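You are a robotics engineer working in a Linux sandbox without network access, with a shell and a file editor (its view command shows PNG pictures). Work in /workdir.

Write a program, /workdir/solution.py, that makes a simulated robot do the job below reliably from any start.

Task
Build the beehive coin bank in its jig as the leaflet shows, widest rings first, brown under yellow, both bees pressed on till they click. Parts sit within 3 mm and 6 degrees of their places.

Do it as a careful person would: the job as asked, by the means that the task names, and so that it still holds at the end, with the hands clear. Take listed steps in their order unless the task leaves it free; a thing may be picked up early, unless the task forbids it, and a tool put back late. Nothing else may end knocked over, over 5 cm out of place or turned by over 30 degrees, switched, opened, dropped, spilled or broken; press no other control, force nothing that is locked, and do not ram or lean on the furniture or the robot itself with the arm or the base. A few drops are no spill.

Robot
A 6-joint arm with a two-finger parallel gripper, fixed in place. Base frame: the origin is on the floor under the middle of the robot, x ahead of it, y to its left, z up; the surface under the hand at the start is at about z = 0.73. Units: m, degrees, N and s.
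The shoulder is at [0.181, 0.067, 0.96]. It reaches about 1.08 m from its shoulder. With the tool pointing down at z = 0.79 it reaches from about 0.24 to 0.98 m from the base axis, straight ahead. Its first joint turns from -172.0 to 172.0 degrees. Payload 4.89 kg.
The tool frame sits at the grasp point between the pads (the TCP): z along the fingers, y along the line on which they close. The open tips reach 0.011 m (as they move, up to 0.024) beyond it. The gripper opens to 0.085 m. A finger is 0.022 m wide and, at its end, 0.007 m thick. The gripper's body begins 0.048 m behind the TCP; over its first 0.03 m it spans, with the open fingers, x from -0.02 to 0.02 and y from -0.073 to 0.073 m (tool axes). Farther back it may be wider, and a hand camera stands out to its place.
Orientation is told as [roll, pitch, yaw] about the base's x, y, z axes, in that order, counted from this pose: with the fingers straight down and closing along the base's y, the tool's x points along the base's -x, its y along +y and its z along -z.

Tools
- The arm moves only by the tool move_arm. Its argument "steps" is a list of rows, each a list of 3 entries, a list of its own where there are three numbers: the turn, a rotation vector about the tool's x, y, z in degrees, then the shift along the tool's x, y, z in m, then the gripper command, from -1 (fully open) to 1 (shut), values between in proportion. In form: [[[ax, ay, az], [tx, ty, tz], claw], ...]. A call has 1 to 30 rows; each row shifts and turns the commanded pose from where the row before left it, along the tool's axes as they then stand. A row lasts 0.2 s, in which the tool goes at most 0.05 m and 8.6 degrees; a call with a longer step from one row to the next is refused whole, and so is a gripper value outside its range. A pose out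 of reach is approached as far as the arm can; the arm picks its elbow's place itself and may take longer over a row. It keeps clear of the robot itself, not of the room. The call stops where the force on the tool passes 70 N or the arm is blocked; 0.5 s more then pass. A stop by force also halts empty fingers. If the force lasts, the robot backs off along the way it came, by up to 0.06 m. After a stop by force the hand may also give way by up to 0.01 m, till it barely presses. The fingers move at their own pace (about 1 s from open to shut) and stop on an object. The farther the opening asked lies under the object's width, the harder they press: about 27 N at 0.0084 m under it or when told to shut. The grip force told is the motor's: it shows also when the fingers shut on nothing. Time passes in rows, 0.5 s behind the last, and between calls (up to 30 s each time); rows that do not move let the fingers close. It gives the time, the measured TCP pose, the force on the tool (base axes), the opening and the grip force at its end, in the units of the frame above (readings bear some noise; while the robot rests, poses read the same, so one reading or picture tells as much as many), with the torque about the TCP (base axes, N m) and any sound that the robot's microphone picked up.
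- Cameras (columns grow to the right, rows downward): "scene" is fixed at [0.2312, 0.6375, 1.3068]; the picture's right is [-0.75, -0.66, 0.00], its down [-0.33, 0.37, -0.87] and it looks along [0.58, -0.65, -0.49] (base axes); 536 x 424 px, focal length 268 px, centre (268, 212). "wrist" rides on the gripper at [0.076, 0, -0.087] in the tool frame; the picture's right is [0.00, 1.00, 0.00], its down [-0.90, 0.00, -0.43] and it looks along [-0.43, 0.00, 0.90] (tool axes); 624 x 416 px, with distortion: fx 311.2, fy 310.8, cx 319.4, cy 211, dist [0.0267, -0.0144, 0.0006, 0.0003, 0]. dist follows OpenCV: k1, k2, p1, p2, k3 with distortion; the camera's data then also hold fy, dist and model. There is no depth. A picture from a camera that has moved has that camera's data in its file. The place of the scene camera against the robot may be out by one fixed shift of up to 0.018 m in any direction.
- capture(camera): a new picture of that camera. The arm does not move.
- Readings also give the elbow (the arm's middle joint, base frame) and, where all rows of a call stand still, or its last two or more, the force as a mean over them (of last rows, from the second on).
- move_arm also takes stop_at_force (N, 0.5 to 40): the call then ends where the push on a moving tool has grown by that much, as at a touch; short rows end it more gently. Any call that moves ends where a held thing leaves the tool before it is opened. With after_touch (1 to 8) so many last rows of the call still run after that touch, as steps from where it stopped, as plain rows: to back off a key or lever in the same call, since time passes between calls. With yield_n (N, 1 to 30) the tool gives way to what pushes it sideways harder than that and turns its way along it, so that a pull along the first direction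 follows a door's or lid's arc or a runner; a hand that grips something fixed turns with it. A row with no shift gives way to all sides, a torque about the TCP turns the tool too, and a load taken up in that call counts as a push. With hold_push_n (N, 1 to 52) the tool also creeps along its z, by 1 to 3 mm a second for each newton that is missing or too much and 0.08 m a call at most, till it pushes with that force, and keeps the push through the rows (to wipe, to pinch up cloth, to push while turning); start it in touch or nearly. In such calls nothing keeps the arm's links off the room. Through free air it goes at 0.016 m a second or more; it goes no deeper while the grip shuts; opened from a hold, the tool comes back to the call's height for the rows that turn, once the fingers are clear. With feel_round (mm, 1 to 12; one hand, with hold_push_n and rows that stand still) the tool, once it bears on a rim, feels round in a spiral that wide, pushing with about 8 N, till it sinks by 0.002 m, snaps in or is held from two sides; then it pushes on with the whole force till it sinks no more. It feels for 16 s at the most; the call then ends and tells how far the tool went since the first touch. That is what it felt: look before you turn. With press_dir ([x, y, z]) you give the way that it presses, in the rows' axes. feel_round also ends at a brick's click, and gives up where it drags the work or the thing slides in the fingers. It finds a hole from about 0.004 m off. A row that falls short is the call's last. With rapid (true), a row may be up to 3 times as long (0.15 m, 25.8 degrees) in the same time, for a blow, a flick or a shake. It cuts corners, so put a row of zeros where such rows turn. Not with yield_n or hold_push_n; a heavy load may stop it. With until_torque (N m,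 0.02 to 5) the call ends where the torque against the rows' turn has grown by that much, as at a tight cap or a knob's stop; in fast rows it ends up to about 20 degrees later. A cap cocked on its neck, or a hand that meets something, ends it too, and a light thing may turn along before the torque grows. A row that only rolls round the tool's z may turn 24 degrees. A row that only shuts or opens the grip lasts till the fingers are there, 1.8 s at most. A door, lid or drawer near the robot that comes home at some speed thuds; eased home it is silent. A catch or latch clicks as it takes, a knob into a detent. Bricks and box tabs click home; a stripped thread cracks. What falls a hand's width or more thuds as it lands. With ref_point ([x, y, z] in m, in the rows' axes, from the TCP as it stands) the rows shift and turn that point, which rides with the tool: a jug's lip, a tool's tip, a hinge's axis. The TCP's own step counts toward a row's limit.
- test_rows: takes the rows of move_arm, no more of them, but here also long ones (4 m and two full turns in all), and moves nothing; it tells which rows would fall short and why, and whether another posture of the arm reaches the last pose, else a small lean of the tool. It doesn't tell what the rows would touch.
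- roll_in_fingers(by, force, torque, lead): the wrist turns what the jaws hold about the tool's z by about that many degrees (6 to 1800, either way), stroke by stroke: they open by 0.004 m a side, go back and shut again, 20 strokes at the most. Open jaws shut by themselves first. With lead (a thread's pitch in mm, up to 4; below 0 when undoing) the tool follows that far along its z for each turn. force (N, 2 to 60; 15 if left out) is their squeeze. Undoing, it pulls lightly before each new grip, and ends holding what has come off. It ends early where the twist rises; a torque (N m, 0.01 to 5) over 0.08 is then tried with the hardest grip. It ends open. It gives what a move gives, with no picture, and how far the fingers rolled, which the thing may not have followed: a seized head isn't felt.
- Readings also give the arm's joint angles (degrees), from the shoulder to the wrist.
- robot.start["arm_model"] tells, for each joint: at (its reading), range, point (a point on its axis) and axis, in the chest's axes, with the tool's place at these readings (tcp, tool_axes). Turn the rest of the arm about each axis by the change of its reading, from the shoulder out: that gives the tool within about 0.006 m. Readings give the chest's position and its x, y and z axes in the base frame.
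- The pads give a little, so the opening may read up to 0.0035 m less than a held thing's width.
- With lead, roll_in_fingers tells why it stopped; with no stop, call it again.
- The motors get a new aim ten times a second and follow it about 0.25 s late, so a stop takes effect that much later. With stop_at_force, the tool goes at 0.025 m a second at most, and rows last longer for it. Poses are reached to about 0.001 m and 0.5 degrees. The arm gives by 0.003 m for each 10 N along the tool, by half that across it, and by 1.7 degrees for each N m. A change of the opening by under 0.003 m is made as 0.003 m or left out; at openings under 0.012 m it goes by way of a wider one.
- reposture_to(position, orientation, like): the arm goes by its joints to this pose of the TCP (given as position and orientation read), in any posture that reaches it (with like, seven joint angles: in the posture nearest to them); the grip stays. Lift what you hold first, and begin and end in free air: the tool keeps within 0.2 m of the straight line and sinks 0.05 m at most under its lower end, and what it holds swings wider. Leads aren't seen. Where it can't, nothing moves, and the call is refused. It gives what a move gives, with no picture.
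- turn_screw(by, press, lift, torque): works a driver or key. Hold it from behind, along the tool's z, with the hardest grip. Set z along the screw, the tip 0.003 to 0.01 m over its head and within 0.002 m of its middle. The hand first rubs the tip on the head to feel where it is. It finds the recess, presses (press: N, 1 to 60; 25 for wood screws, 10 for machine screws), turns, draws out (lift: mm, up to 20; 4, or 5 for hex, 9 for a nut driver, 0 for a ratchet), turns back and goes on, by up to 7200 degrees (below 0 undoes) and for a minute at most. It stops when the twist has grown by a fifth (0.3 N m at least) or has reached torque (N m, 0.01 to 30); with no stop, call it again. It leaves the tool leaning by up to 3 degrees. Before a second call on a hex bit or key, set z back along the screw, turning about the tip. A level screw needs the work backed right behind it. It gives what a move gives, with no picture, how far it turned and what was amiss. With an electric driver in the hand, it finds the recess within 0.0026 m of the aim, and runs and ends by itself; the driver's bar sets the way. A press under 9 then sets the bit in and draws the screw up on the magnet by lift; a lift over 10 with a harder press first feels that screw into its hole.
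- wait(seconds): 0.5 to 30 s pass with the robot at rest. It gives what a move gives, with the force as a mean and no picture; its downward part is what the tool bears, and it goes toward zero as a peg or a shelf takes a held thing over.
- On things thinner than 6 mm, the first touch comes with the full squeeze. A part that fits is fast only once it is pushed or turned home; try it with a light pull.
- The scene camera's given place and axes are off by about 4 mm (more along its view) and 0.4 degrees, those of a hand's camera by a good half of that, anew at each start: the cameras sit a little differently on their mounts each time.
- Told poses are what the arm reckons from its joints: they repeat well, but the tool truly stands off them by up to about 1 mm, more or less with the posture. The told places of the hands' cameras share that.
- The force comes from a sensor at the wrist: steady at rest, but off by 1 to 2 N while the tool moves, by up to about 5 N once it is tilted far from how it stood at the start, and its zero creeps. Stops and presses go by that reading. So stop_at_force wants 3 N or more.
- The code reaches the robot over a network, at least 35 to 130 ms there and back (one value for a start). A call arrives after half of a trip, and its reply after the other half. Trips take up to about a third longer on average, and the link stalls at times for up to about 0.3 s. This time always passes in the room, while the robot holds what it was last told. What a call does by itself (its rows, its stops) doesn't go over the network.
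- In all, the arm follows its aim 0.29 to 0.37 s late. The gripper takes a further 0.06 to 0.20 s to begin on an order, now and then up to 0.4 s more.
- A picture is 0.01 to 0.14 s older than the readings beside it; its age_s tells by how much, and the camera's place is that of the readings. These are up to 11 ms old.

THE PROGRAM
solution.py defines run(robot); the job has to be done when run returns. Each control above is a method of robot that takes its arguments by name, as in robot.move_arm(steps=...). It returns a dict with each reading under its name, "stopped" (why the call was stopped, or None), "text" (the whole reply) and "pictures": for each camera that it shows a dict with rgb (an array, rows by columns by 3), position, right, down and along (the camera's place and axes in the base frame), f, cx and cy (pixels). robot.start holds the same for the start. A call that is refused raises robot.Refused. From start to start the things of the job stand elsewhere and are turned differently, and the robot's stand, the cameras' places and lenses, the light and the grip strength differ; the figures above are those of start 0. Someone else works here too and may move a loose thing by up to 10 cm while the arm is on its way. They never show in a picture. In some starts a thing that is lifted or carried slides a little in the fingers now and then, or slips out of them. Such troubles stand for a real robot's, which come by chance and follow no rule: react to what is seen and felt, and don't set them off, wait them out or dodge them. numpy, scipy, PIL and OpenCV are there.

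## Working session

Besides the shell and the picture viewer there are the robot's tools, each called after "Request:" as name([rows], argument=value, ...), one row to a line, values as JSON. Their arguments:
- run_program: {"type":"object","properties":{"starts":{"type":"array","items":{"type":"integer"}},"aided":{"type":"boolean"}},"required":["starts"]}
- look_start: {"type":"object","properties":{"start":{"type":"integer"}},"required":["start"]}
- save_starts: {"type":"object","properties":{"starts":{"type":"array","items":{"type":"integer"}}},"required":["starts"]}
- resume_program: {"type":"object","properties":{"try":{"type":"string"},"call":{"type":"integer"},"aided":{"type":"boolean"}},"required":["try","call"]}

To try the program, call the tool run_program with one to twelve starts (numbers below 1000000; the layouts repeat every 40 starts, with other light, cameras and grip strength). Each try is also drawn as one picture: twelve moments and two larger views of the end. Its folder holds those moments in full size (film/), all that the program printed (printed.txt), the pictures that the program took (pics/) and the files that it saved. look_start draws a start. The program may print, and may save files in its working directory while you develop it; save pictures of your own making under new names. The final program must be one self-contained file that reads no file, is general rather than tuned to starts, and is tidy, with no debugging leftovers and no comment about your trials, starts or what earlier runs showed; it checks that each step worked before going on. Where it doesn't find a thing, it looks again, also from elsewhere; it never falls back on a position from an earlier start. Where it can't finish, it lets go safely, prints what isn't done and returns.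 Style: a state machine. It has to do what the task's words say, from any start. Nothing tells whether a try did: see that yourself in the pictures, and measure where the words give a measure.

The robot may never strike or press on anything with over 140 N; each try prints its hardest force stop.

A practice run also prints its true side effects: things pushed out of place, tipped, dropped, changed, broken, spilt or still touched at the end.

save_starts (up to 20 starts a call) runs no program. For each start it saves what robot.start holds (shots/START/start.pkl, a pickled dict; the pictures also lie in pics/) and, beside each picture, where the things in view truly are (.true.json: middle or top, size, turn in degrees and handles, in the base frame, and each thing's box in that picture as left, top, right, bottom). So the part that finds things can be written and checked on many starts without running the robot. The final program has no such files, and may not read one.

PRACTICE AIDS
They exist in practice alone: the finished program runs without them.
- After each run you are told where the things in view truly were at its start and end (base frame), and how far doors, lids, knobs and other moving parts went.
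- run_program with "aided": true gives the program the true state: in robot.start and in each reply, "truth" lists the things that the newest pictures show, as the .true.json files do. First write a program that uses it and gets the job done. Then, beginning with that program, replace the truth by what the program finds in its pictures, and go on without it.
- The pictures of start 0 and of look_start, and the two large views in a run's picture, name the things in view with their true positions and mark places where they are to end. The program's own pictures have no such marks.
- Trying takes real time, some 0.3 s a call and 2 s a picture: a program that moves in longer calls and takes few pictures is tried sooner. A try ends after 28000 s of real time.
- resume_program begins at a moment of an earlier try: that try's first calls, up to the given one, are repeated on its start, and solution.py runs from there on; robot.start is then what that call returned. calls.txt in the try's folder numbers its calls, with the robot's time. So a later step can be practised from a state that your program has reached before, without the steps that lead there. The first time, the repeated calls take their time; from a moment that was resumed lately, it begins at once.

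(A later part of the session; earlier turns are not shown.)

Request:
run_program(starts=[4,0,1,3,5,6,8,9], aided=true)

```text
start 4: the program ran to its end; ended at 284 s after 150 calls; force stops 0; side effects: none; picture: runs/010_start4/film.png
truly, at the start (base frame, m): widest brown ring middle [0.885, -0.233, 0.756], turned -90.0 degrees; widest yellow ring middle [0.885, 0.333, 0.756], turned -90.0 degrees; wide brown ring middle [0.948, 0.222, 0.756], turned -90.0 degrees; wide yellow ring middle [0.948, -0.122, 0.756], turned -90.0 degrees; narrow brown ring middle [0.8, -0.122, 0.756], turned -90.0 degrees; narrow yellow ring middle [0.8, 0.222, 0.756], turned -90.0 degrees; narrowest brown ring middle [0.74, 0.333, 0.756], turned -90.0 degrees; narrowest yellow ring middle [0.74, -0.233, 0.756], turned -90.0 degrees; slotted hive roof middle [0.722, 0.05, 0.756], turned -90.0 degrees; pink card flower middle [0.955, 0.005, 0.776], turned -90.0 degrees; blue card flower middle [0.955, 0.095, 0.776], turned -90.0 degrees; bee cap middle [0.722, 0.132, 0.763], turned -90.0 degrees; bee cap middle [0.722, -0.032, 0.763], turned -90.0 degrees
truly, at the end (base frame, m): widest brown ring middle [0.84, 0.051, 0.774], turned -90.0 degrees; widest yellow ring middle [0.84, 0.05, 0.786], turned -90.0 degrees; wide brown ring middle [0.84, 0.051, 0.798], turned -90.0 degrees; wide yellow ring middle [0.84, 0.05, 0.81], turned -90.0 degrees; narrow brown ring middle [0.84, 0.05, 0.822], turned -90.0 degrees; narrow yellow ring middle [0.841, 0.051, 0.834], turned -90.0 degrees; narrowest brown ring middle [0.84, 0.05, 0.846], turned -90.0 degrees; narrowest yellow ring middle [0.84, 0.05, 0.858], turned -90.0 degrees; slotted hive roof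 middle [0.84, 0.05, 0.87], turned -90.0 degrees; pink card flower middle [0.955, 0.005, 0.776], turned -90.0 degrees; bee cap middle [0.722, 0.132, 0.763], turned -90.0 degrees; bee cap middle [0.722, -0.032, 0.763], turned -90.0 degrees; hive plinth middle [0.84, 0.05, 0.82], turned -90.0 degrees; beehive board middle [0.84, 0.05, 0.747], turned -90.0 degrees
Giving up: the roof is nowhere to be seen.
Not done: roof, right bee, left bee, pink flower, blue flower
last: find grasp carry align insert verify search finish clock 283.6

start 0: the program ran to its end; ended at 308 s after 161 calls; force stops 0; side effects: none; picture: runs/010_start0/film.png
truly, at the start (base frame, m): widest brown ring middle [0.785, -0.233, 0.756], turned -90.0 degrees; widest yellow ring middle [0.785, 0.333, 0.756], turned -90.0 degrees; wide brown ring middle [0.848, 0.222, 0.756], turned -90.0 degrees; wide yellow ring middle [0.848, -0.122, 0.756], turned -90.0 degrees; narrow brown ring middle [0.7, -0.122, 0.756], turned -90.0 degrees; narrow yellow ring middle [0.7, 0.222, 0.756], turned -90.0 degrees; narrowest brown ring middle [0.64, 0.333, 0.756], turned -90.0 degrees; narrowest yellow ring middle [0.64, -0.233, 0.756], turned -90.0 degrees; slotted hive roof middle [0.622, 0.05, 0.756], turned -90.0 degrees; pink card flower middle [0.855, 0.005, 0.776], turned -90.0 degrees; blue card flower middle [0.855, 0.095, 0.776], turned -90.0 degrees; bee cap middle [0.622, 0.132, 0.763], turned -90.0 degrees; bee cap middle [0.622, -0.032, 0.763], turned -90.0 degrees
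truly, at the end (base frame, m): widest brown ring middle [0.74, 0.05, 0.774], turned -90.0 degrees; widest yellow ring middle [0.739, 0.051, 0.786], turned -90.0 degrees; wide brown ring middle [0.739, 0.051, 0.798], turned -90.0 degrees; wide yellow ring middle [0.739, 0.051, 0.81], turned -91.0 degrees; narrow brown ring middle [0.739, 0.051, 0.822], turned -90.0 degrees; narrow yellow ring middle [0.739, 0.051, 0.834], turned -90.0 degrees; narrowest brown ring middle [0.739, 0.051, 0.846], turned -90.0 degrees; narrowest yellow ring middle [0.739, 0.051, 0.858], turned -90.0 degrees; slotted hive roof middle [0.739, 0.051, 0.87], turned -90.0 degrees; pink card flower middle [0.855, 0.005, 0.776], turned -90.0 degrees; blue card flower middle [0.855, 0.095, 0.776], turned -90.0 degrees; bee cap middle [0.622, 0.132, 0.763], turned -90.0 degrees; bee cap middle [0.622, -0.032, 0.763], turned -90.0 degrees; hive plinth middle [0.739, 0.051, 0.82], turned -90.0 degrees; beehive board middle [0.74, 0.05, 0.747], turned -90.0 degrees
narrowest yellow ring find grasp carry recover search find grasp carry align insert verify next_part
Giving up: the roof is nowhere to be seen.
Not done: roof, right bee, left bee, pink flower, blue flower
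last: find grasp carry align insert verify search finish clock 307.5

start 1: the program ran to its end; ended at 275 s after 150 calls; force stops 0; side effects: none; picture: runs/010_start1/film.png
truly, at the start (base frame, m): widest brown ring middle [0.885, -0.283, 0.756], turned -90.0 degrees; widest yellow ring middle [0.885, 0.283, 0.756], turned -90.0 degrees; wide brown ring middle [0.948, 0.172, 0.756], turned -90.0 degrees; wide yellow ring middle [0.948, -0.172, 0.756], turned -90.0 degrees; narrow brown ring middle [0.8, -0.172, 0.756], turned -90.0 degrees; narrow yellow ring middle [0.8, 0.172, 0.756], turned -90.0 degrees; narrowest brown ring middle [0.74, 0.283, 0.756], turned -90.0 degrees; narrowest yellow ring middle [0.74, -0.283, 0.756], turned -90.0 degrees; slotted hive roof middle [0.722, 0.0, 0.756], turned -90.0 degrees; pink card flower middle [0.955, -0.045, 0.776], turned -90.0 degrees; blue card flower middle [0.955, 0.045, 0.776], turned -90.0 degrees; bee cap middle [0.722, 0.082, 0.763], turned -90.0 degrees; bee cap middle [0.722, -0.082, 0.763], turned -90.0 degrees
truly, at the end (base frame, m): widest brown ring middle [0.839, 0.0, 0.774], turned -90.0 degrees; widest yellow ring middle [0.84, 0.0, 0.786], turned -90.0 degrees; wide brown ring middle [0.84, 0.0, 0.798], turned -90.0 degrees; wide yellow ring middle [0.84, 0.0, 0.81], turned -90.0 degrees; narrow brown ring middle [0.839, 0.001, 0.822], turned -90.0 degrees; narrow yellow ring middle [0.84, 0.0, 0.834], turned -90.0 degrees; narrowest brown ring middle [0.84, 0.001, 0.846], turned -90.0 degrees; narrowest yellow ring middle [0.84, 0.0, 0.858], turned -90.0 degrees; slotted hive roof middle [0.84, 0.001, 0.87], turned -90.0 degrees; pink card flower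 middle [0.955, -0.045, 0.776], turned -90.0 degrees; blue card flower middle [0.955, 0.045, 0.776], turned -90.0 degrees; bee cap middle [0.722, 0.082, 0.763], turned -90.0 degrees; bee cap middle [0.722, -0.082, 0.763], turned -90.0 degrees; hive plinth middle [0.84, 0.0, 0.82], turned -90.0 degrees; beehive board middle [0.84, 0.0, 0.747], turned -90.0 degrees
Giving up: the roof is nowhere to be seen.
Not done: roof, right bee, left bee, pink flower, blue flower
last: find grasp carry align insert verify search finish clock 274.8

start 3: the program ran to its end; ended at 350 s after 202 calls; force stops 0; side effects: none; picture: runs/010_start3/film.png
truly, at the start (base frame, m): widest brown ring middle [0.835, -0.283, 0.756], turned -90.0 degrees; widest yellow ring middle [0.835, 0.283, 0.756], turned -90.0 degrees; wide brown ring middle [0.898, 0.172, 0.756], turned -90.0 degrees; wide yellow ring middle [0.898, -0.172, 0.756], turned -90.0 degrees; narrow brown ring middle [0.75, -0.172, 0.756], turned -90.0 degrees; narrow yellow ring middle [0.75, 0.172, 0.756], turned -90.0 degrees; narrowest brown ring middle [0.69, 0.283, 0.756], turned -90.0 degrees; narrowest yellow ring middle [0.69, -0.283, 0.756], turned -90.0 degrees; slotted hive roof middle [0.672, 0.0, 0.756], turned -90.0 degrees; pink card flower middle [0.905, -0.045, 0.776], turned -90.0 degrees; blue card flower middle [0.905, 0.045, 0.776], turned -90.0 degrees; bee cap middle [0.672, 0.082, 0.763], turned -90.0 degrees
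truly, at the end (base frame, m): widest brown ring middle [0.791, 0.0, 0.774], turned -90.0 degrees; widest yellow ring middle [0.79, -0.001, 0.786], turned -90.0 degrees; wide brown ring middle [0.79, 0.0, 0.798], turned -90.0 degrees; wide yellow ring middle [0.79, -0.001, 0.81], turned -89.0 degrees; narrow brown ring middle [0.791, -0.001, 0.822], turned -90.0 degrees; narrow yellow ring middle [0.79, 0.0, 0.834], turned -90.0 degrees; narrowest brown ring middle [0.79, -0.001, 0.846], turned -90.0 degrees; narrowest yellow ring middle [0.79, -0.001, 0.858], turned -90.0 degrees; slotted hive roof middle [0.79, 0.0, 0.87], turned -90.0 degrees; pink card flower middle [0.754, 0.068, 0.782], turned -90.0 degrees; blue card flower middle [0.754, -0.068, 0.782], turned -90.0 degrees; bee cap middle [0.79, 0.022, 0.891], turned -90.0 degrees; bee cap middle [0.79, -0.022, 0.891], turned -90.0 degrees; hive plinth middle [0.79, 0.0, 0.82], turned -90.0 degrees; beehive board middle [0.79, 0.0, 0.747], turned -90.0 degrees
The beehive is built.
last: finish clock 349.9

start 5: the program ran to its end; ended at 364 s after 223 calls; force stops 0; side effects: none; picture: runs/010_start5/film.png
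truly, at the start (base frame, m): widest brown ring middle [0.835, -0.233, 0.756], turned -90.0 degrees; widest yellow ring middle [0.835, 0.333, 0.756], turned -90.0 degrees; wide brown ring middle [0.898, 0.222, 0.756], turned -90.0 degrees; wide yellow ring middle [0.898, -0.122, 0.756], turned -90.0 degrees; narrow brown ring middle [0.75, -0.122, 0.756], turned -90.0 degrees; narrow yellow ring middle [0.75, 0.222, 0.756], turned -90.0 degrees; narrowest brown ring middle [0.69, 0.333, 0.756], turned -90.0 degrees; narrowest yellow ring middle [0.69, -0.233, 0.756], turned -90.0 degrees; slotted hive roof middle [0.672, 0.05, 0.756], turned -90.0 degrees; pink card flower middle [0.905, 0.005, 0.776], turned -90.0 degrees; blue card flower middle [0.905, 0.095, 0.776], turned -90.0 degrees; bee cap middle [0.672, 0.132, 0.763], turned -90.0 degrees; bee cap middle [0.672, -0.032, 0.763], turned -90.0 degrees
truly, at the end (base frame, m): widest brown ring middle [0.791, 0.049, 0.774], turned -90.0 degrees; widest yellow ring middle [0.79, 0.049, 0.786], turned -90.0 degrees; wide brown ring middle [0.79, 0.049, 0.798], turned -90.0 degrees; wide yellow ring middle [0.79, 0.049, 0.81], turned -90.0 degrees; narrow brown ring middle [0.79, 0.05, 0.822], turned -90.0 degrees; narrow yellow ring middle [0.79, 0.049, 0.834], turned -90.0 degrees; narrowest brown ring middle [0.79, 0.049, 0.846], turned -90.0 degrees; narrowest yellow ring middle [0.79, 0.049, 0.858], turned -90.0 degrees; slotted hive roof middle [0.79, 0.05, 0.87], turned -90.0 degrees; pink card flower middle [0.753, 0.117, 0.782], turned -88.0 degrees; blue card flower middle [0.754, -0.018, 0.782], turned -90.0 degrees; bee cap middle [0.79, 0.072, 0.891], turned -90.0 degrees; bee cap middle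 [0.79, 0.028, 0.891], turned -90.0 degrees; hive plinth middle [0.79, 0.05, 0.82], turned -90.0 degrees; beehive board middle [0.79, 0.05, 0.747], turned -90.0 degrees
pink flower find grasp find grasp carry align insert align insert verify next_part
blue flower find grasp find grasp carry align insert verify next_part
The beehive is built.
last: finish clock 364.0

start 6: the program ran to its end; ended at 357 s after 202 calls; force stops 0; side effects: none; picture: runs/010_start6/film.png
truly, at the start (base frame, m): widest brown ring middle [0.885, -0.233, 0.756], turned -90.0 degrees; widest yellow ring middle [0.885, 0.333, 0.756], turned -90.0 degrees; wide brown ring middle [0.948, 0.222, 0.756], turned -90.0 degrees; wide yellow ring middle [0.948, -0.122, 0.756], turned -90.0 degrees; narrow brown ring middle [0.8, -0.122, 0.756], turned -90.0 degrees; narrow yellow ring middle [0.8, 0.222, 0.756], turned -90.0 degrees; narrowest brown ring middle [0.74, 0.333, 0.756], turned -90.0 degrees; narrowest yellow ring middle [0.74, -0.233, 0.756], turned -90.0 degrees; slotted hive roof middle [0.722, 0.05, 0.756], turned -90.0 degrees; pink card flower middle [0.955, 0.005, 0.776], turned -90.0 degrees; blue card flower middle [0.955, 0.095, 0.776], turned -90.0 degrees; bee cap middle [0.722, 0.132, 0.763], turned -90.0 degrees; bee cap middle [0.722, -0.032, 0.763], turned -90.0 degrees
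truly, at the end (base frame, m): widest brown ring middle [0.841, 0.049, 0.774], turned -90.0 degrees; widest yellow ring middle [0.84, 0.051, 0.786], turned -90.0 degrees; wide brown ring middle [0.84, 0.049, 0.798], turned -91.0 degrees; wide yellow ring middle [0.84, 0.051, 0.81], turned -90.0 degrees; narrow brown ring middle [0.84, 0.05, 0.822], turned -90.0 degrees; narrow yellow ring middle [0.84, 0.049, 0.834], turned -90.0 degrees; narrowest brown ring middle [0.84, 0.05, 0.846], turned -90.0 degrees; narrowest yellow ring middle [0.84, 0.05, 0.858], turned -90.0 degrees; slotted hive roof middle [0.841, 0.05, 0.87], turned -90.0 degrees; pink card flower middle [0.804, 0.118, 0.782], turned -90.0 degrees; blue card flower middle [0.804, -0.018, 0.782], turned -89.0 degrees; bee cap middle [0.84, 0.072, 0.891], turned -90.0 degrees; bee cap middle [0.84, 0.028, 0.891], turned -89.0 degrees; hive plinth middle [0.84, 0.05, 0.82], turned -90.0 degrees; beehive board middle [0.84, 0.05, 0.747], turned -90.0 degrees
The beehive is built.
last: finish clock 357.3

start 8: the program ran to its end; ended at 345 s after 202 calls; force stops 0; side effects: none; picture: runs/010_start8/film.png
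truly, at the start (base frame, m): widest brown ring middle [0.835, -0.233, 0.756], turned -90.0 degrees; widest yellow ring middle [0.835, 0.333, 0.756], turned -90.0 degrees; wide brown ring middle [0.898, 0.222, 0.756], turned -90.0 degrees; wide yellow ring middle [0.898, -0.122, 0.756], turned -90.0 degrees; narrow brown ring middle [0.75, -0.122, 0.756], turned -90.0 degrees; narrow yellow ring middle [0.75, 0.222, 0.756], turned -90.0 degrees; narrowest brown ring middle [0.69, 0.333, 0.756], turned -90.0 degrees; narrowest yellow ring middle [0.69, -0.233, 0.756], turned -90.0 degrees; slotted hive roof middle [0.672, 0.05, 0.756], turned -90.0 degrees; pink card flower middle [0.905, 0.005, 0.776], turned -90.0 degrees; blue card flower middle [0.905, 0.095, 0.776], turned -90.0 degrees; bee cap middle [0.672, 0.132, 0.763], turned -90.0 degrees; bee cap middle [0.672, -0.032, 0.763], turned -90.0 degrees; hive plinth middle [0.79, 0.05, 0.82], turned -90.0 degrees; beehive board middle [0.79, 0.05, 0.747], turned -90.0 degrees
truly, at the end (base frame, m): widest brown ring middle [0.79, 0.049, 0.774], turned -90.0 degrees; widest yellow ring middle [0.79, 0.05, 0.786], turned -90.0 degrees; wide brown ring middle [0.79, 0.049, 0.798], turned -90.0 degrees; wide yellow ring middle [0.791, 0.05, 0.81], turned -90.0 degrees; narrow brown ring middle [0.791, 0.05, 0.822], turned -89.0 degrees; narrow yellow ring middle [0.791, 0.05, 0.834], turned -90.0 degrees; narrowest brown ring middle [0.791, 0.05, 0.846], turned -90.0 degrees; narrowest yellow ring middle [0.79, 0.049, 0.858], turned -90.0 degrees; slotted hive roof middle [0.79, 0.05, 0.87], turned -90.0 degrees; pink card flower middle [0.754, 0.118, 0.782], turned -90.0 degrees; blue card flower middle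 [0.754, -0.018, 0.782], turned -90.0 degrees; bee cap middle [0.79, 0.072, 0.891], turned -91.0 degrees; bee cap middle [0.79, 0.028, 0.891], turned -90.0 degrees; hive plinth middle [0.79, 0.05, 0.82], turned -90.0 degrees; beehive board middle [0.79, 0.05, 0.747], turned -90.0 degrees
The beehive is built.
last: finish clock 345.0

start 9: the program ran to its end; ended at 344 s after 202 calls; force stops 0; side effects: none; picture: runs/010_start9/film.png
truly, at the start (base frame, m): widest brown ring middle [0.835, -0.233, 0.756], turned -90.0 degrees; widest yellow ring middle [0.835, 0.333, 0.756], turned -90.0 degrees; wide brown ring middle [0.898, 0.222, 0.756], turned -90.0 degrees; wide yellow ring middle [0.898, -0.122, 0.756], turned -90.0 degrees; narrow brown ring middle [0.75, -0.122, 0.756], turned -90.0 degrees; narrow yellow ring middle [0.75, 0.222, 0.756], turned -90.0 degrees; narrowest brown ring middle [0.69, 0.333, 0.756], turned -90.0 degrees; narrowest yellow ring middle [0.69, -0.233, 0.756], turned -90.0 degrees; slotted hive roof middle [0.672, 0.05, 0.756], turned -90.0 degrees; pink card flower middle [0.905, 0.005, 0.776], turned -90.0 degrees; blue card flower middle [0.905, 0.095, 0.776], turned -90.0 degrees; bee cap middle [0.672, 0.132, 0.763], turned -90.0 degrees; bee cap middle [0.672, -0.032, 0.763], turned -90.0 degrees; hive plinth middle [0.79, 0.05, 0.82], turned -90.0 degrees; beehive board middle [0.79, 0.05, 0.747], turned -90.0 degrees
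truly, at the end (base frame, m): widest brown ring middle [0.791, 0.05, 0.774], turned -90.0 degrees; widest yellow ring middle [0.79, 0.05, 0.786], turned -90.0 degrees; wide brown ring middle [0.791, 0.05, 0.798], turned -90.0 degrees; wide yellow ring middle [0.79, 0.051, 0.81], turned -90.0 degrees; narrow brown ring middle [0.791, 0.05, 0.822], turned -90.0 degrees; narrow yellow ring middle [0.791, 0.051, 0.834], turned -90.0 degrees; narrowest brown ring middle [0.791, 0.051, 0.846], turned -90.0 degrees; narrowest yellow ring middle [0.791, 0.051, 0.858], turned -90.0 degrees; slotted hive roof middle [0.791, 0.051, 0.87], turned -90.0 degrees; pink card flower middle [0.754, 0.118, 0.782], turned -94.0 degrees; blue card flower middle [0.754, -0.017, 0.782], turned -90.0 degrees; bee cap middle [0.79, 0.072, 0.891], turned -90.0 degrees; bee cap middle [0.79, 0.028, 0.891], turned -90.0 degrees; hive plinth middle [0.79, 0.05, 0.82], turned -90.0 degrees; beehive board middle [0.79, 0.05, 0.747], turned -90.0 degrees
The beehive is built.
last: finish clock 344.0
```

```bash
cd /workdir && wc -l src/*.py && cat src/10_head.py src/20_view.py src/30_shapes.py
```

```text
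  162 src/10_head.py
   97 src/20_view.py
  130 src/30_shapes.py
  136 src/40_fit.py
  122 src/50_arm.py
   84 src/60_parts.py
  113 src/70_bench.py
  268 src/80_build.py
 1112 total
"""Builds the beehive coin bank on its plinth, in the order of the leaflet.

The wrist camera is first calibrated on the plinth. A state machine then takes each part through
find, grasp, carry, fit and verify, and goes back to find whenever a check fails.
Poses are 4 x 4 matrices in the base frame; lengths are in metres and angles in degrees.
"""
from copy import copy
from dataclasses import dataclass, field

import cv2
import numpy as np
from scipy.ndimage import gaussian_filter1d, uniform_filter1d
from scipy.optimize import least_squares
from scipy.spatial.transform import Rotation

# The kit. A part's frame has its z along the dowels and its y from one dowel to the other.
TABLE_Z = 0.73
WORK_AREA_MIDDLE, WORK_AREA_HALF = (0.7, 0.0), (0.4, 0.6)
BOARD_HALF, BOARD_HEIGHT = (0.16, 0.35), 0.020
PLINTH_HALF, PLINTH_HEIGHT = (0.055, 0.085), 0.018
JIG_WALL, JIG_HEIGHT = 0.007, 0.010
DOWEL_Y, DOWEL_RADIUS, DOWEL_TOP = 0.022, 0.004, 0.139
HOLE_RADIUS = 0.00435
CARD = 0.012
RING_RADII, RING_WALL, WINDOW_HALF_WIDTH = (0.0583, 0.0523, 0.0463, 0.0403), 0.0133, 0.01335
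ROOF_RADIUS, SLOT_HALF = 0.0343, (0.0158, 0.0018)
BEE_RADIUS, BEE_HEIGHT, BEE_SOCKET = 0.009, 0.026, 0.011
FLOWER_RADIUS, FLOWER_LENGTH, FLOWER_WIDTH = 0.016, 0.052, 0.027
FLOWER_HOLE, FLOWER_HOLE_DEPTH = (-0.036, 0.068), 0.012
STAND_HALF, STAND_HEIGHT = 0.012, 0.012
LEAFLET_FOOT, LEAFLET_LEAN, LEAFLET_HALF_WIDTH, LEAFLET_HEIGHT = 0.168, 25, 0.24, 0.27

LOOK_BACK = 0.06        # the hand looks at a part from this far behind its grasp
YAW_LIMIT = 128
MOST_TRIES = 14

UP = np.array([0.0, 0.0, 1.0])
FLAT = (1, 1, 0, 0, 0, 1)       # the freedoms of a thing on a level floor
TOOL_DOWN = np.diag([-1.0, 1.0, -1.0, 1.0])


# ---------------------------------------------------------------- poses

def pose(shift=(0, 0, 0), turn=(0, 0, 0)):
    """A pose from a shift and a rotation vector."""
    matrix = np.eye(4)
    matrix[:3, :3] = Rotation.from_rotvec(turn, degrees=True).as_matrix()
    matrix[:3, 3] = shift
    return matrix


def spin(angle):
    return pose(turn=(0, 0, angle))


def placed(matrix, position):
    result = matrix.copy()
    result[:3, 3] = position
    return result


def shifted(matrix, shift):
    return placed(matrix, matrix[:3, 3] + shift)


def raised(matrix, rise):
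    return shifted(matrix, rise * UP)


def backed(tool, length):
    return tool @ pose(-length * UP)


def at_height(matrix, z):
    return raised(matrix, z - matrix[2, 3])


def inverse(matrix):
    return np.linalg.inv(matrix)


def transform(matrix, points):
    return np.asarray(points) @ matrix[:3, :3].T + matrix[:3, 3]


def nudged(matrix, step):
    """The pose shifted by step[:3] and turned about its own origin by step[3:], in base axes."""
    return placed(pose(turn=step[3:]) @ matrix, matrix[:3, 3] + step[:3])


def turn_between(a, b):
    return Rotation.from_matrix(a[:3, :3].T @ b[:3, :3]).as_rotvec(degrees=True)


def angle_between(a, b):
    return float(np.linalg.norm(turn_between(a, b)))


def distance(a, b):
    return float(np.linalg.norm(a[:3, 3] - b[:3, 3]))


def tilt(matrix):
    return float(np.degrees(np.arccos(np.clip(matrix[2, 2], -1, 1))))


def heading(matrix):
    return float(np.degrees(np.arctan2(-matrix[0, 1], matrix[1, 1])))


def wrap(angle, period=360):
    return (angle + period / 2) % period - period / 2


def unit(vectors):
    return vectors / (np.linalg.norm(vectors, axis=-1, keepdims=True) + 1e-12)


def tool_pose(position, yaw):
    """The tool pointing straight down."""
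    return pose(position, (0, 0, yaw)) @ TOOL_DOWN


def yaw_and_lean(tool):
    """The tool's yaw about the vertical, and the rotation vector by which it leans from straight down."""
    x, y, z, w = Rotation.from_matrix((tool @ TOOL_DOWN)[:3, :3]).as_quat()
    yaw = wrap(2 * np.degrees(np.arctan2(z, w)))
    return yaw, turn_between(spin(yaw), tool @ TOOL_DOWN)


def levelled(matrix):
    return pose(matrix[:3, 3], (0, 0, heading(matrix)))


# ---------------------------------------------------------------- the shape of the hand

def tip_reach(opening):
    """How far the finger tips stand beyond the TCP."""
    return float(np.sqrt(0.05715 ** 2 - (opening / 2 - 0.0049) ** 2)) - 0.0329


def finger_boxes(opening):
    """Boxes (low corner, high corner) in the tool frame that cover both fingers and their links."""
    tip, gap = tip_reach(opening), opening / 2
    one = [((-0.011, gap, tip - 0.039), (0.011, gap + 0.008, tip)),
           ((-0.008, gap, tip - 0.039), (0.008, gap + 0.014, tip - 0.014)),
           ((-0.014, gap, tip - 0.052), (0.014, gap + 0.027, tip - 0.034)),
           ((-0.019, gap - 0.002, tip - 0.075), (0.019, min(gap + 0.043, 0.073), tip - 0.048))]
    other = [((lo[0], -hi[1], lo[2]), (hi[0], -lo[1], hi[2])) for lo, hi in one]
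    return np.array(one + other)


BODY_BOXES = np.array([((-0.020, -0.073, -0.090), (0.020, 0.073, -0.048)),
                       ((-0.036, -0.040, -0.150), (0.036, 0.040, -0.072)),
                       ((0.030, -0.024, -0.125), (0.098, 0.024, -0.074)),
                       ((-0.058, -0.022, -0.135), (-0.030, 0.022, -0.085)),
                       ((-0.045, -0.045, -0.300), (0.045, 0.045, -0.150))])


def box_corners(box):
    return np.array([(x, y, z) for x in box[:, 0] for y in box[:, 1] for z in box[:, 2]])


# ---------------------------------------------------------------- pictures

# Colours in the plane of log(R/G) and log(B/G): hue range, saturation range, least brightness.
COLOURS = {"green": ((-141, -106), (0.58, 9), 30),
           "yellow": ((-102, -68), (0.48, 9), 88),
           "amber": ((-104, -58), (0.46, 9), 40),
           "brown": ((-70, -8), (0.20, 0.80), 42),
           "orange": ((-68, -28), (0.58, 9), 55),
           "stem": ((-141, -100), (0.50, 9), 16),
           "pink": ((-18, 62), (0.12, 9), 62),
           "blue": ((98, 164), (0.32, 9), 42)}


def ramp(value, middle, width):
    return np.clip((value - middle) / width + 0.5, 0, 1)


def sample(image, pixels):
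    """Bilinear values of an image at an array of pixel positions."""
    flat = np.nan_to_num(pixels).reshape(-1, 2).astype(np.float32)
    padded = np.resize(flat, (-(-len(flat) // 512), 512, 2))
    values = cv2.remap(image, padded, None, cv2.INTER_LINEAR)
    return values.reshape(-1, *image.shape[2:])[:len(flat)].reshape(pixels.shape[:-1] + image.shape[2:])


def camera_pose(picture):
    axes = np.array([picture["right"], picture["down"], picture["along"]], float).T
    return pose(picture["position"], Rotation.from_matrix(axes).as_rotvec(degrees=True))


class View:
    """A picture with its camera. A wrist picture also knows what the fingers hide."""

    def __init__(self, picture, correction=np.eye(4), fingers=()):
        self.picture, self.fingers = picture, fingers
        self.image = np.asarray(picture["rgb"], np.float32)
        self.told = camera_pose(picture)
        self.camera = self.told @ correction
        self.focal = np.array([picture["f"], picture.get("fy", picture["f"])], float)
        self.centre = np.array([picture["cx"], picture["cy"]], float)
        self.lens = np.array(picture.get("dist", np.zeros(5)), float)
        self.maps = {}
        self.clear = np.zeros(self.image.shape[:2], np.float32)
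        self.clear[3:-3, 3:-3] = 1
        self.clear = self.without(fingers).clear

    @property
    def eye(self):
        return self.camera[:3, 3]

    def without(self, bodies):
        """The same view, in which no fit looks at the hulls of these sets of points."""
        view = copy(self)
        view.clear = self.clear.copy()
        for points in bodies:
            if ((points - self.eye) @ self.camera[:3, 2]).min() > 0.005:
                hull = cv2.convexHull(np.round(self.project(points)).astype(np.int32))
                cv2.fillConvexPoly(view.clear, hull, 0)
                cv2.polylines(view.clear, [hull], True, 0, 3)
        return view

    def project(self, points):
        local = (points - self.eye) @ self.camera[:3, :3]
        depth = np.maximum(local[..., 2], 1e-3)
        x, y = np.clip(local[..., 0] / depth, -1.6, 1.6), np.clip(local[..., 1] / depth, -1.3, 1.3)
        k1, k2, p1, p2, k3 = self.lens
        r2 = x * x + y * y
        gain = 1 + r2 * (k1 + r2 * (k2 + r2 * k3))
        bent = np.stack([x * gain + 2 * p1 * x * y + p2 * (r2 + 2 * x * x),
                         y * gain + p1 * (r2 + 2 * y * y) + 2 * p2 * x * y], -1)
        return bent * self.focal + self.centre

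    def pixels_per_metre(self, point):
        return self.focal[0] / max(np.linalg.norm(point - self.eye), 0.02)

    def colour(self, name, blur=0):
        """How much each pixel is of the named colour, from 0 to 1."""
        if (name, blur) not in self.maps:
            self.maps[name, blur] = (cv2.GaussianBlur(self.colour(name), (0, 0), blur) if blur
                                     else self.classify(name).astype(np.float32))
        return self.maps[name, blur]

    def classify(self, name):
        smooth = cv2.GaussianBlur(self.image, (0, 0), 0.7)
        logs = np.log(smooth + 3)
        a, b = logs[..., 0] - logs[..., 1], logs[..., 2] - logs[..., 1]
        brightness, saturation = smooth.max(2), np.hypot(a, b)
        if name == "black":
            return ramp(-brightness, -88, 40) * ramp(a, -0.18, 0.14) * ramp(-saturation, -0.6, 0.3)
        if name == "pale":
            return ramp(smooth.min(2), 70, 40) * ramp(a, -0.14, 0.12) * ramp(b, -0.45, 0.2)
        hues, saturations, least = COLOURS[name]
        hue = np.degrees(np.arctan2(b, a))
        return (ramp(hue, hues[0], 8) * ramp(-hue, -hues[1], 8) * ramp(saturation, saturations[0], 0.12)
                * ramp(-saturation, -saturations[1], 0.12) * ramp(brightness, least, 0.45 * least))



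# ---------------------------------------------------------------- what the parts look like

@dataclass
class Shape:
    """A part's looks and bulk in its own frame, whose origin is the middle of its underside."""
    colour: str
    height: float
    solid: np.ndarray                              # points on its surface
    marks: list                                    # (colour, points, normals, weight) on its surface
    rim: tuple = None                              # (points, outward normals) round its top face
    balls: list = field(default_factory=list)      # (centre, radius) of what hides its own marks
    rests: list = field(default_factory=list)      # the poses in which it rests on a floor at z = 0

    @property
    def middle(self):
        return self.height / 2 * UP


def circle(count):
    angles = np.arange(count) * 2 * np.pi / count
    return np.c_[np.cos(angles), np.sin(angles), np.zeros(count)]


def round_rim(centre, radius, outward=1, count=12):
    return np.array([*centre, 0]) + radius * circle(count), outward * circle(count)


def straight_rim(corners, trim, outward=1):
    """Points along a polygon that is listed counter-clockwise, short of its corners."""
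    corners = np.c_[corners, np.zeros(len(corners))]
    points, normals = [], []
    for start, end in zip(corners, np.roll(corners, -1, axis=0)):
        length, along = np.linalg.norm(end - start), unit(end - start)
        for step in np.linspace(trim, length - trim, int(length / 0.004)) if length > 3 * trim + 0.004 else []:
            points.append(start + step * along)
            normals.append(outward * np.cross(along, UP))
    return np.array(points), np.array(normals)


def rectangle(half_x, half_y):
    return np.array([(half_x, half_y), (-half_x, half_y), (-half_x, -half_y), (half_x, -half_y)])


def hexagon(radius):
    return radius * circle(6)[:, [1, 0]][::-1]


def joined(rims, z):
    return np.vstack([rim[0] for rim in rims]) + z * UP, np.vstack([rim[1] for rim in rims])


def upward(points):
    return np.tile(UP, (len(points), 1))


def column(centre, radius, low, high):
    heights = np.linspace(low, high, 2 + int((high - low) / 0.005))
    return np.vstack([np.array([*centre, z]) + radius * circle(12) for z in heights])


def prism(corners, height):
    outline = straight_rim(corners, 0)[0]
    return np.vstack([outline + z * UP for z in (0, height / 2, height)]
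                     + [outline[::2] * scale + height * UP for scale in np.arange(0.1, 1, 0.15)])


def slab(colour, corners, height, rim, inside, outside):
    """A flat piece, whose colour shows inside its rim and not outside."""
    marks = [(colour, inside, upward(inside), 1.0), (colour, outside, upward(outside), -1.0)]
    return Shape(colour, height, prism(corners, height), marks, rim, rests=[np.eye(4)])


def apothem(radius):
    return radius * np.cos(np.pi / 6)


def plate_shape(colour, radius, window):
    holes = [round_rim((0, side * DOWEL_Y), HOLE_RADIUS, -1) for side in (-1, 1)]
    rim = points, normals = joined([straight_rim(hexagon(radius), 0.005),
                                    straight_rim(rectangle(*window), 0.002, -1), *holes], CARD)
    return slab(colour, hexagon(radius), CARD, rim, (points - 0.0025 * normals)[::3], (points + 0.003 * normals)[1::3])


def plinth_shape():
    corners = rectangle(*PLINTH_HALF)
    holes = [round_rim((FLOWER_HOLE[0], side * FLOWER_HOLE[1]), HOLE_RADIUS, -1) for side in (-1, 1)]
    points, normals = joined([straight_rim(corners, 0.009)], PLINTH_HEIGHT)
    margins = np.resize([0.004, 0.016, 0.010], len(points))[:, None] * normals
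    return slab("green", corners, PLINTH_HEIGHT, joined([straight_rim(corners, 0.009), *holes], PLINTH_HEIGHT),
                (points - margins)[::2], (points + margins)[1::2])


def lying(height, lean):
    """A part on its side, its middle at this height and its top raised by this angle."""
    return [pose((0, 0, height), (0, 90 - lean, 0)) @ spin(roll) for roll in (0, 60, 120)]


def bee_shape():
    around, head, head_radius = circle(16), np.array([0, 0, BEE_HEIGHT - 0.008]), 0.008

    def bands(*heights):
        return np.vstack([BEE_RADIUS * around + z * UP for z in heights]), np.tile(around, (len(heights), 1))

    shoulder = (BEE_RADIUS - 0.001) * around + 0.014 * UP
    crown = unit(np.vstack([around + lift * UP for lift in (0, 0.6, 1.8)]))
    wings = np.array([(0, side * y, z) for side in (-1, 1) for y, z in ((0.009, 0.0245), (0.0115, 0.024), (0.012, 0.021))])
    marks = [("amber", *bands(0.001, 0.0068, 0.0125), 0.9), ("black", *bands(0.0039, 0.0097), 0.5),
             ("amber", shoulder, upward(shoulder), 0.4), ("black", head + head_radius * crown, crown, 0.5),
             ("amber", head + head_radius * crown, crown, -0.8), ("pale", wings, np.zeros_like(wings), 0.12)]
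    balls = [(head, head_radius - 0.0005), (0.007 * UP, 0.0065)]
    rests = [np.eye(4)] + [rest @ pose(-BEE_HEIGHT / 2 * UP) for rest in lying(BEE_RADIUS, 0)]
    return Shape("amber", BEE_HEIGHT, column((0, 0), BEE_RADIUS, 0, BEE_HEIGHT), marks, None, balls, rests)


def flower_shape(colour):
    petals, top = 0.0098 * circle(6)[:, [1, 0, 2]], FLOWER_LENGTH * UP
    normals = np.vstack([transform(spin(angle), unit(petals)) for angle in (-56, -28, 0, 28, 56)])
    points = np.tile(petals, (5, 1)) + 0.0063 * normals + top
    inside, outside = np.vstack([petals + top, (points - 0.002 * normals)[::2]]), (points + 0.003 * normals)[1::2]
    heart = 0.003 * circle(6) + top
    stem = np.linspace(0.002, 0.036, 9)[:, None] * UP
    marks = [(colour, inside, upward(inside), 0.8), (colour, outside, upward(outside), -0.8),
             ("amber", heart, upward(heart), 0.2), ("stem", stem, np.zeros_like(stem), 0.2)]
    balls = [(centre + top - CARD / 2 * UP, 0.0059) for centre in (*petals, 0 * UP)]
    solid = np.vstack([column((0, 0), FLOWER_RADIUS, FLOWER_LENGTH - CARD, FLOWER_LENGTH),
                       column((0, 0), DOWEL_RADIUS, 0, FLOWER_LENGTH)])
    rests = [np.eye(4)] + [rest @ pose(-top / 2) for rest in lying(0.0105, 14)[:1]]
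    return Shape(colour, FLOWER_LENGTH, solid, marks, (points, normals), balls, rests)
```

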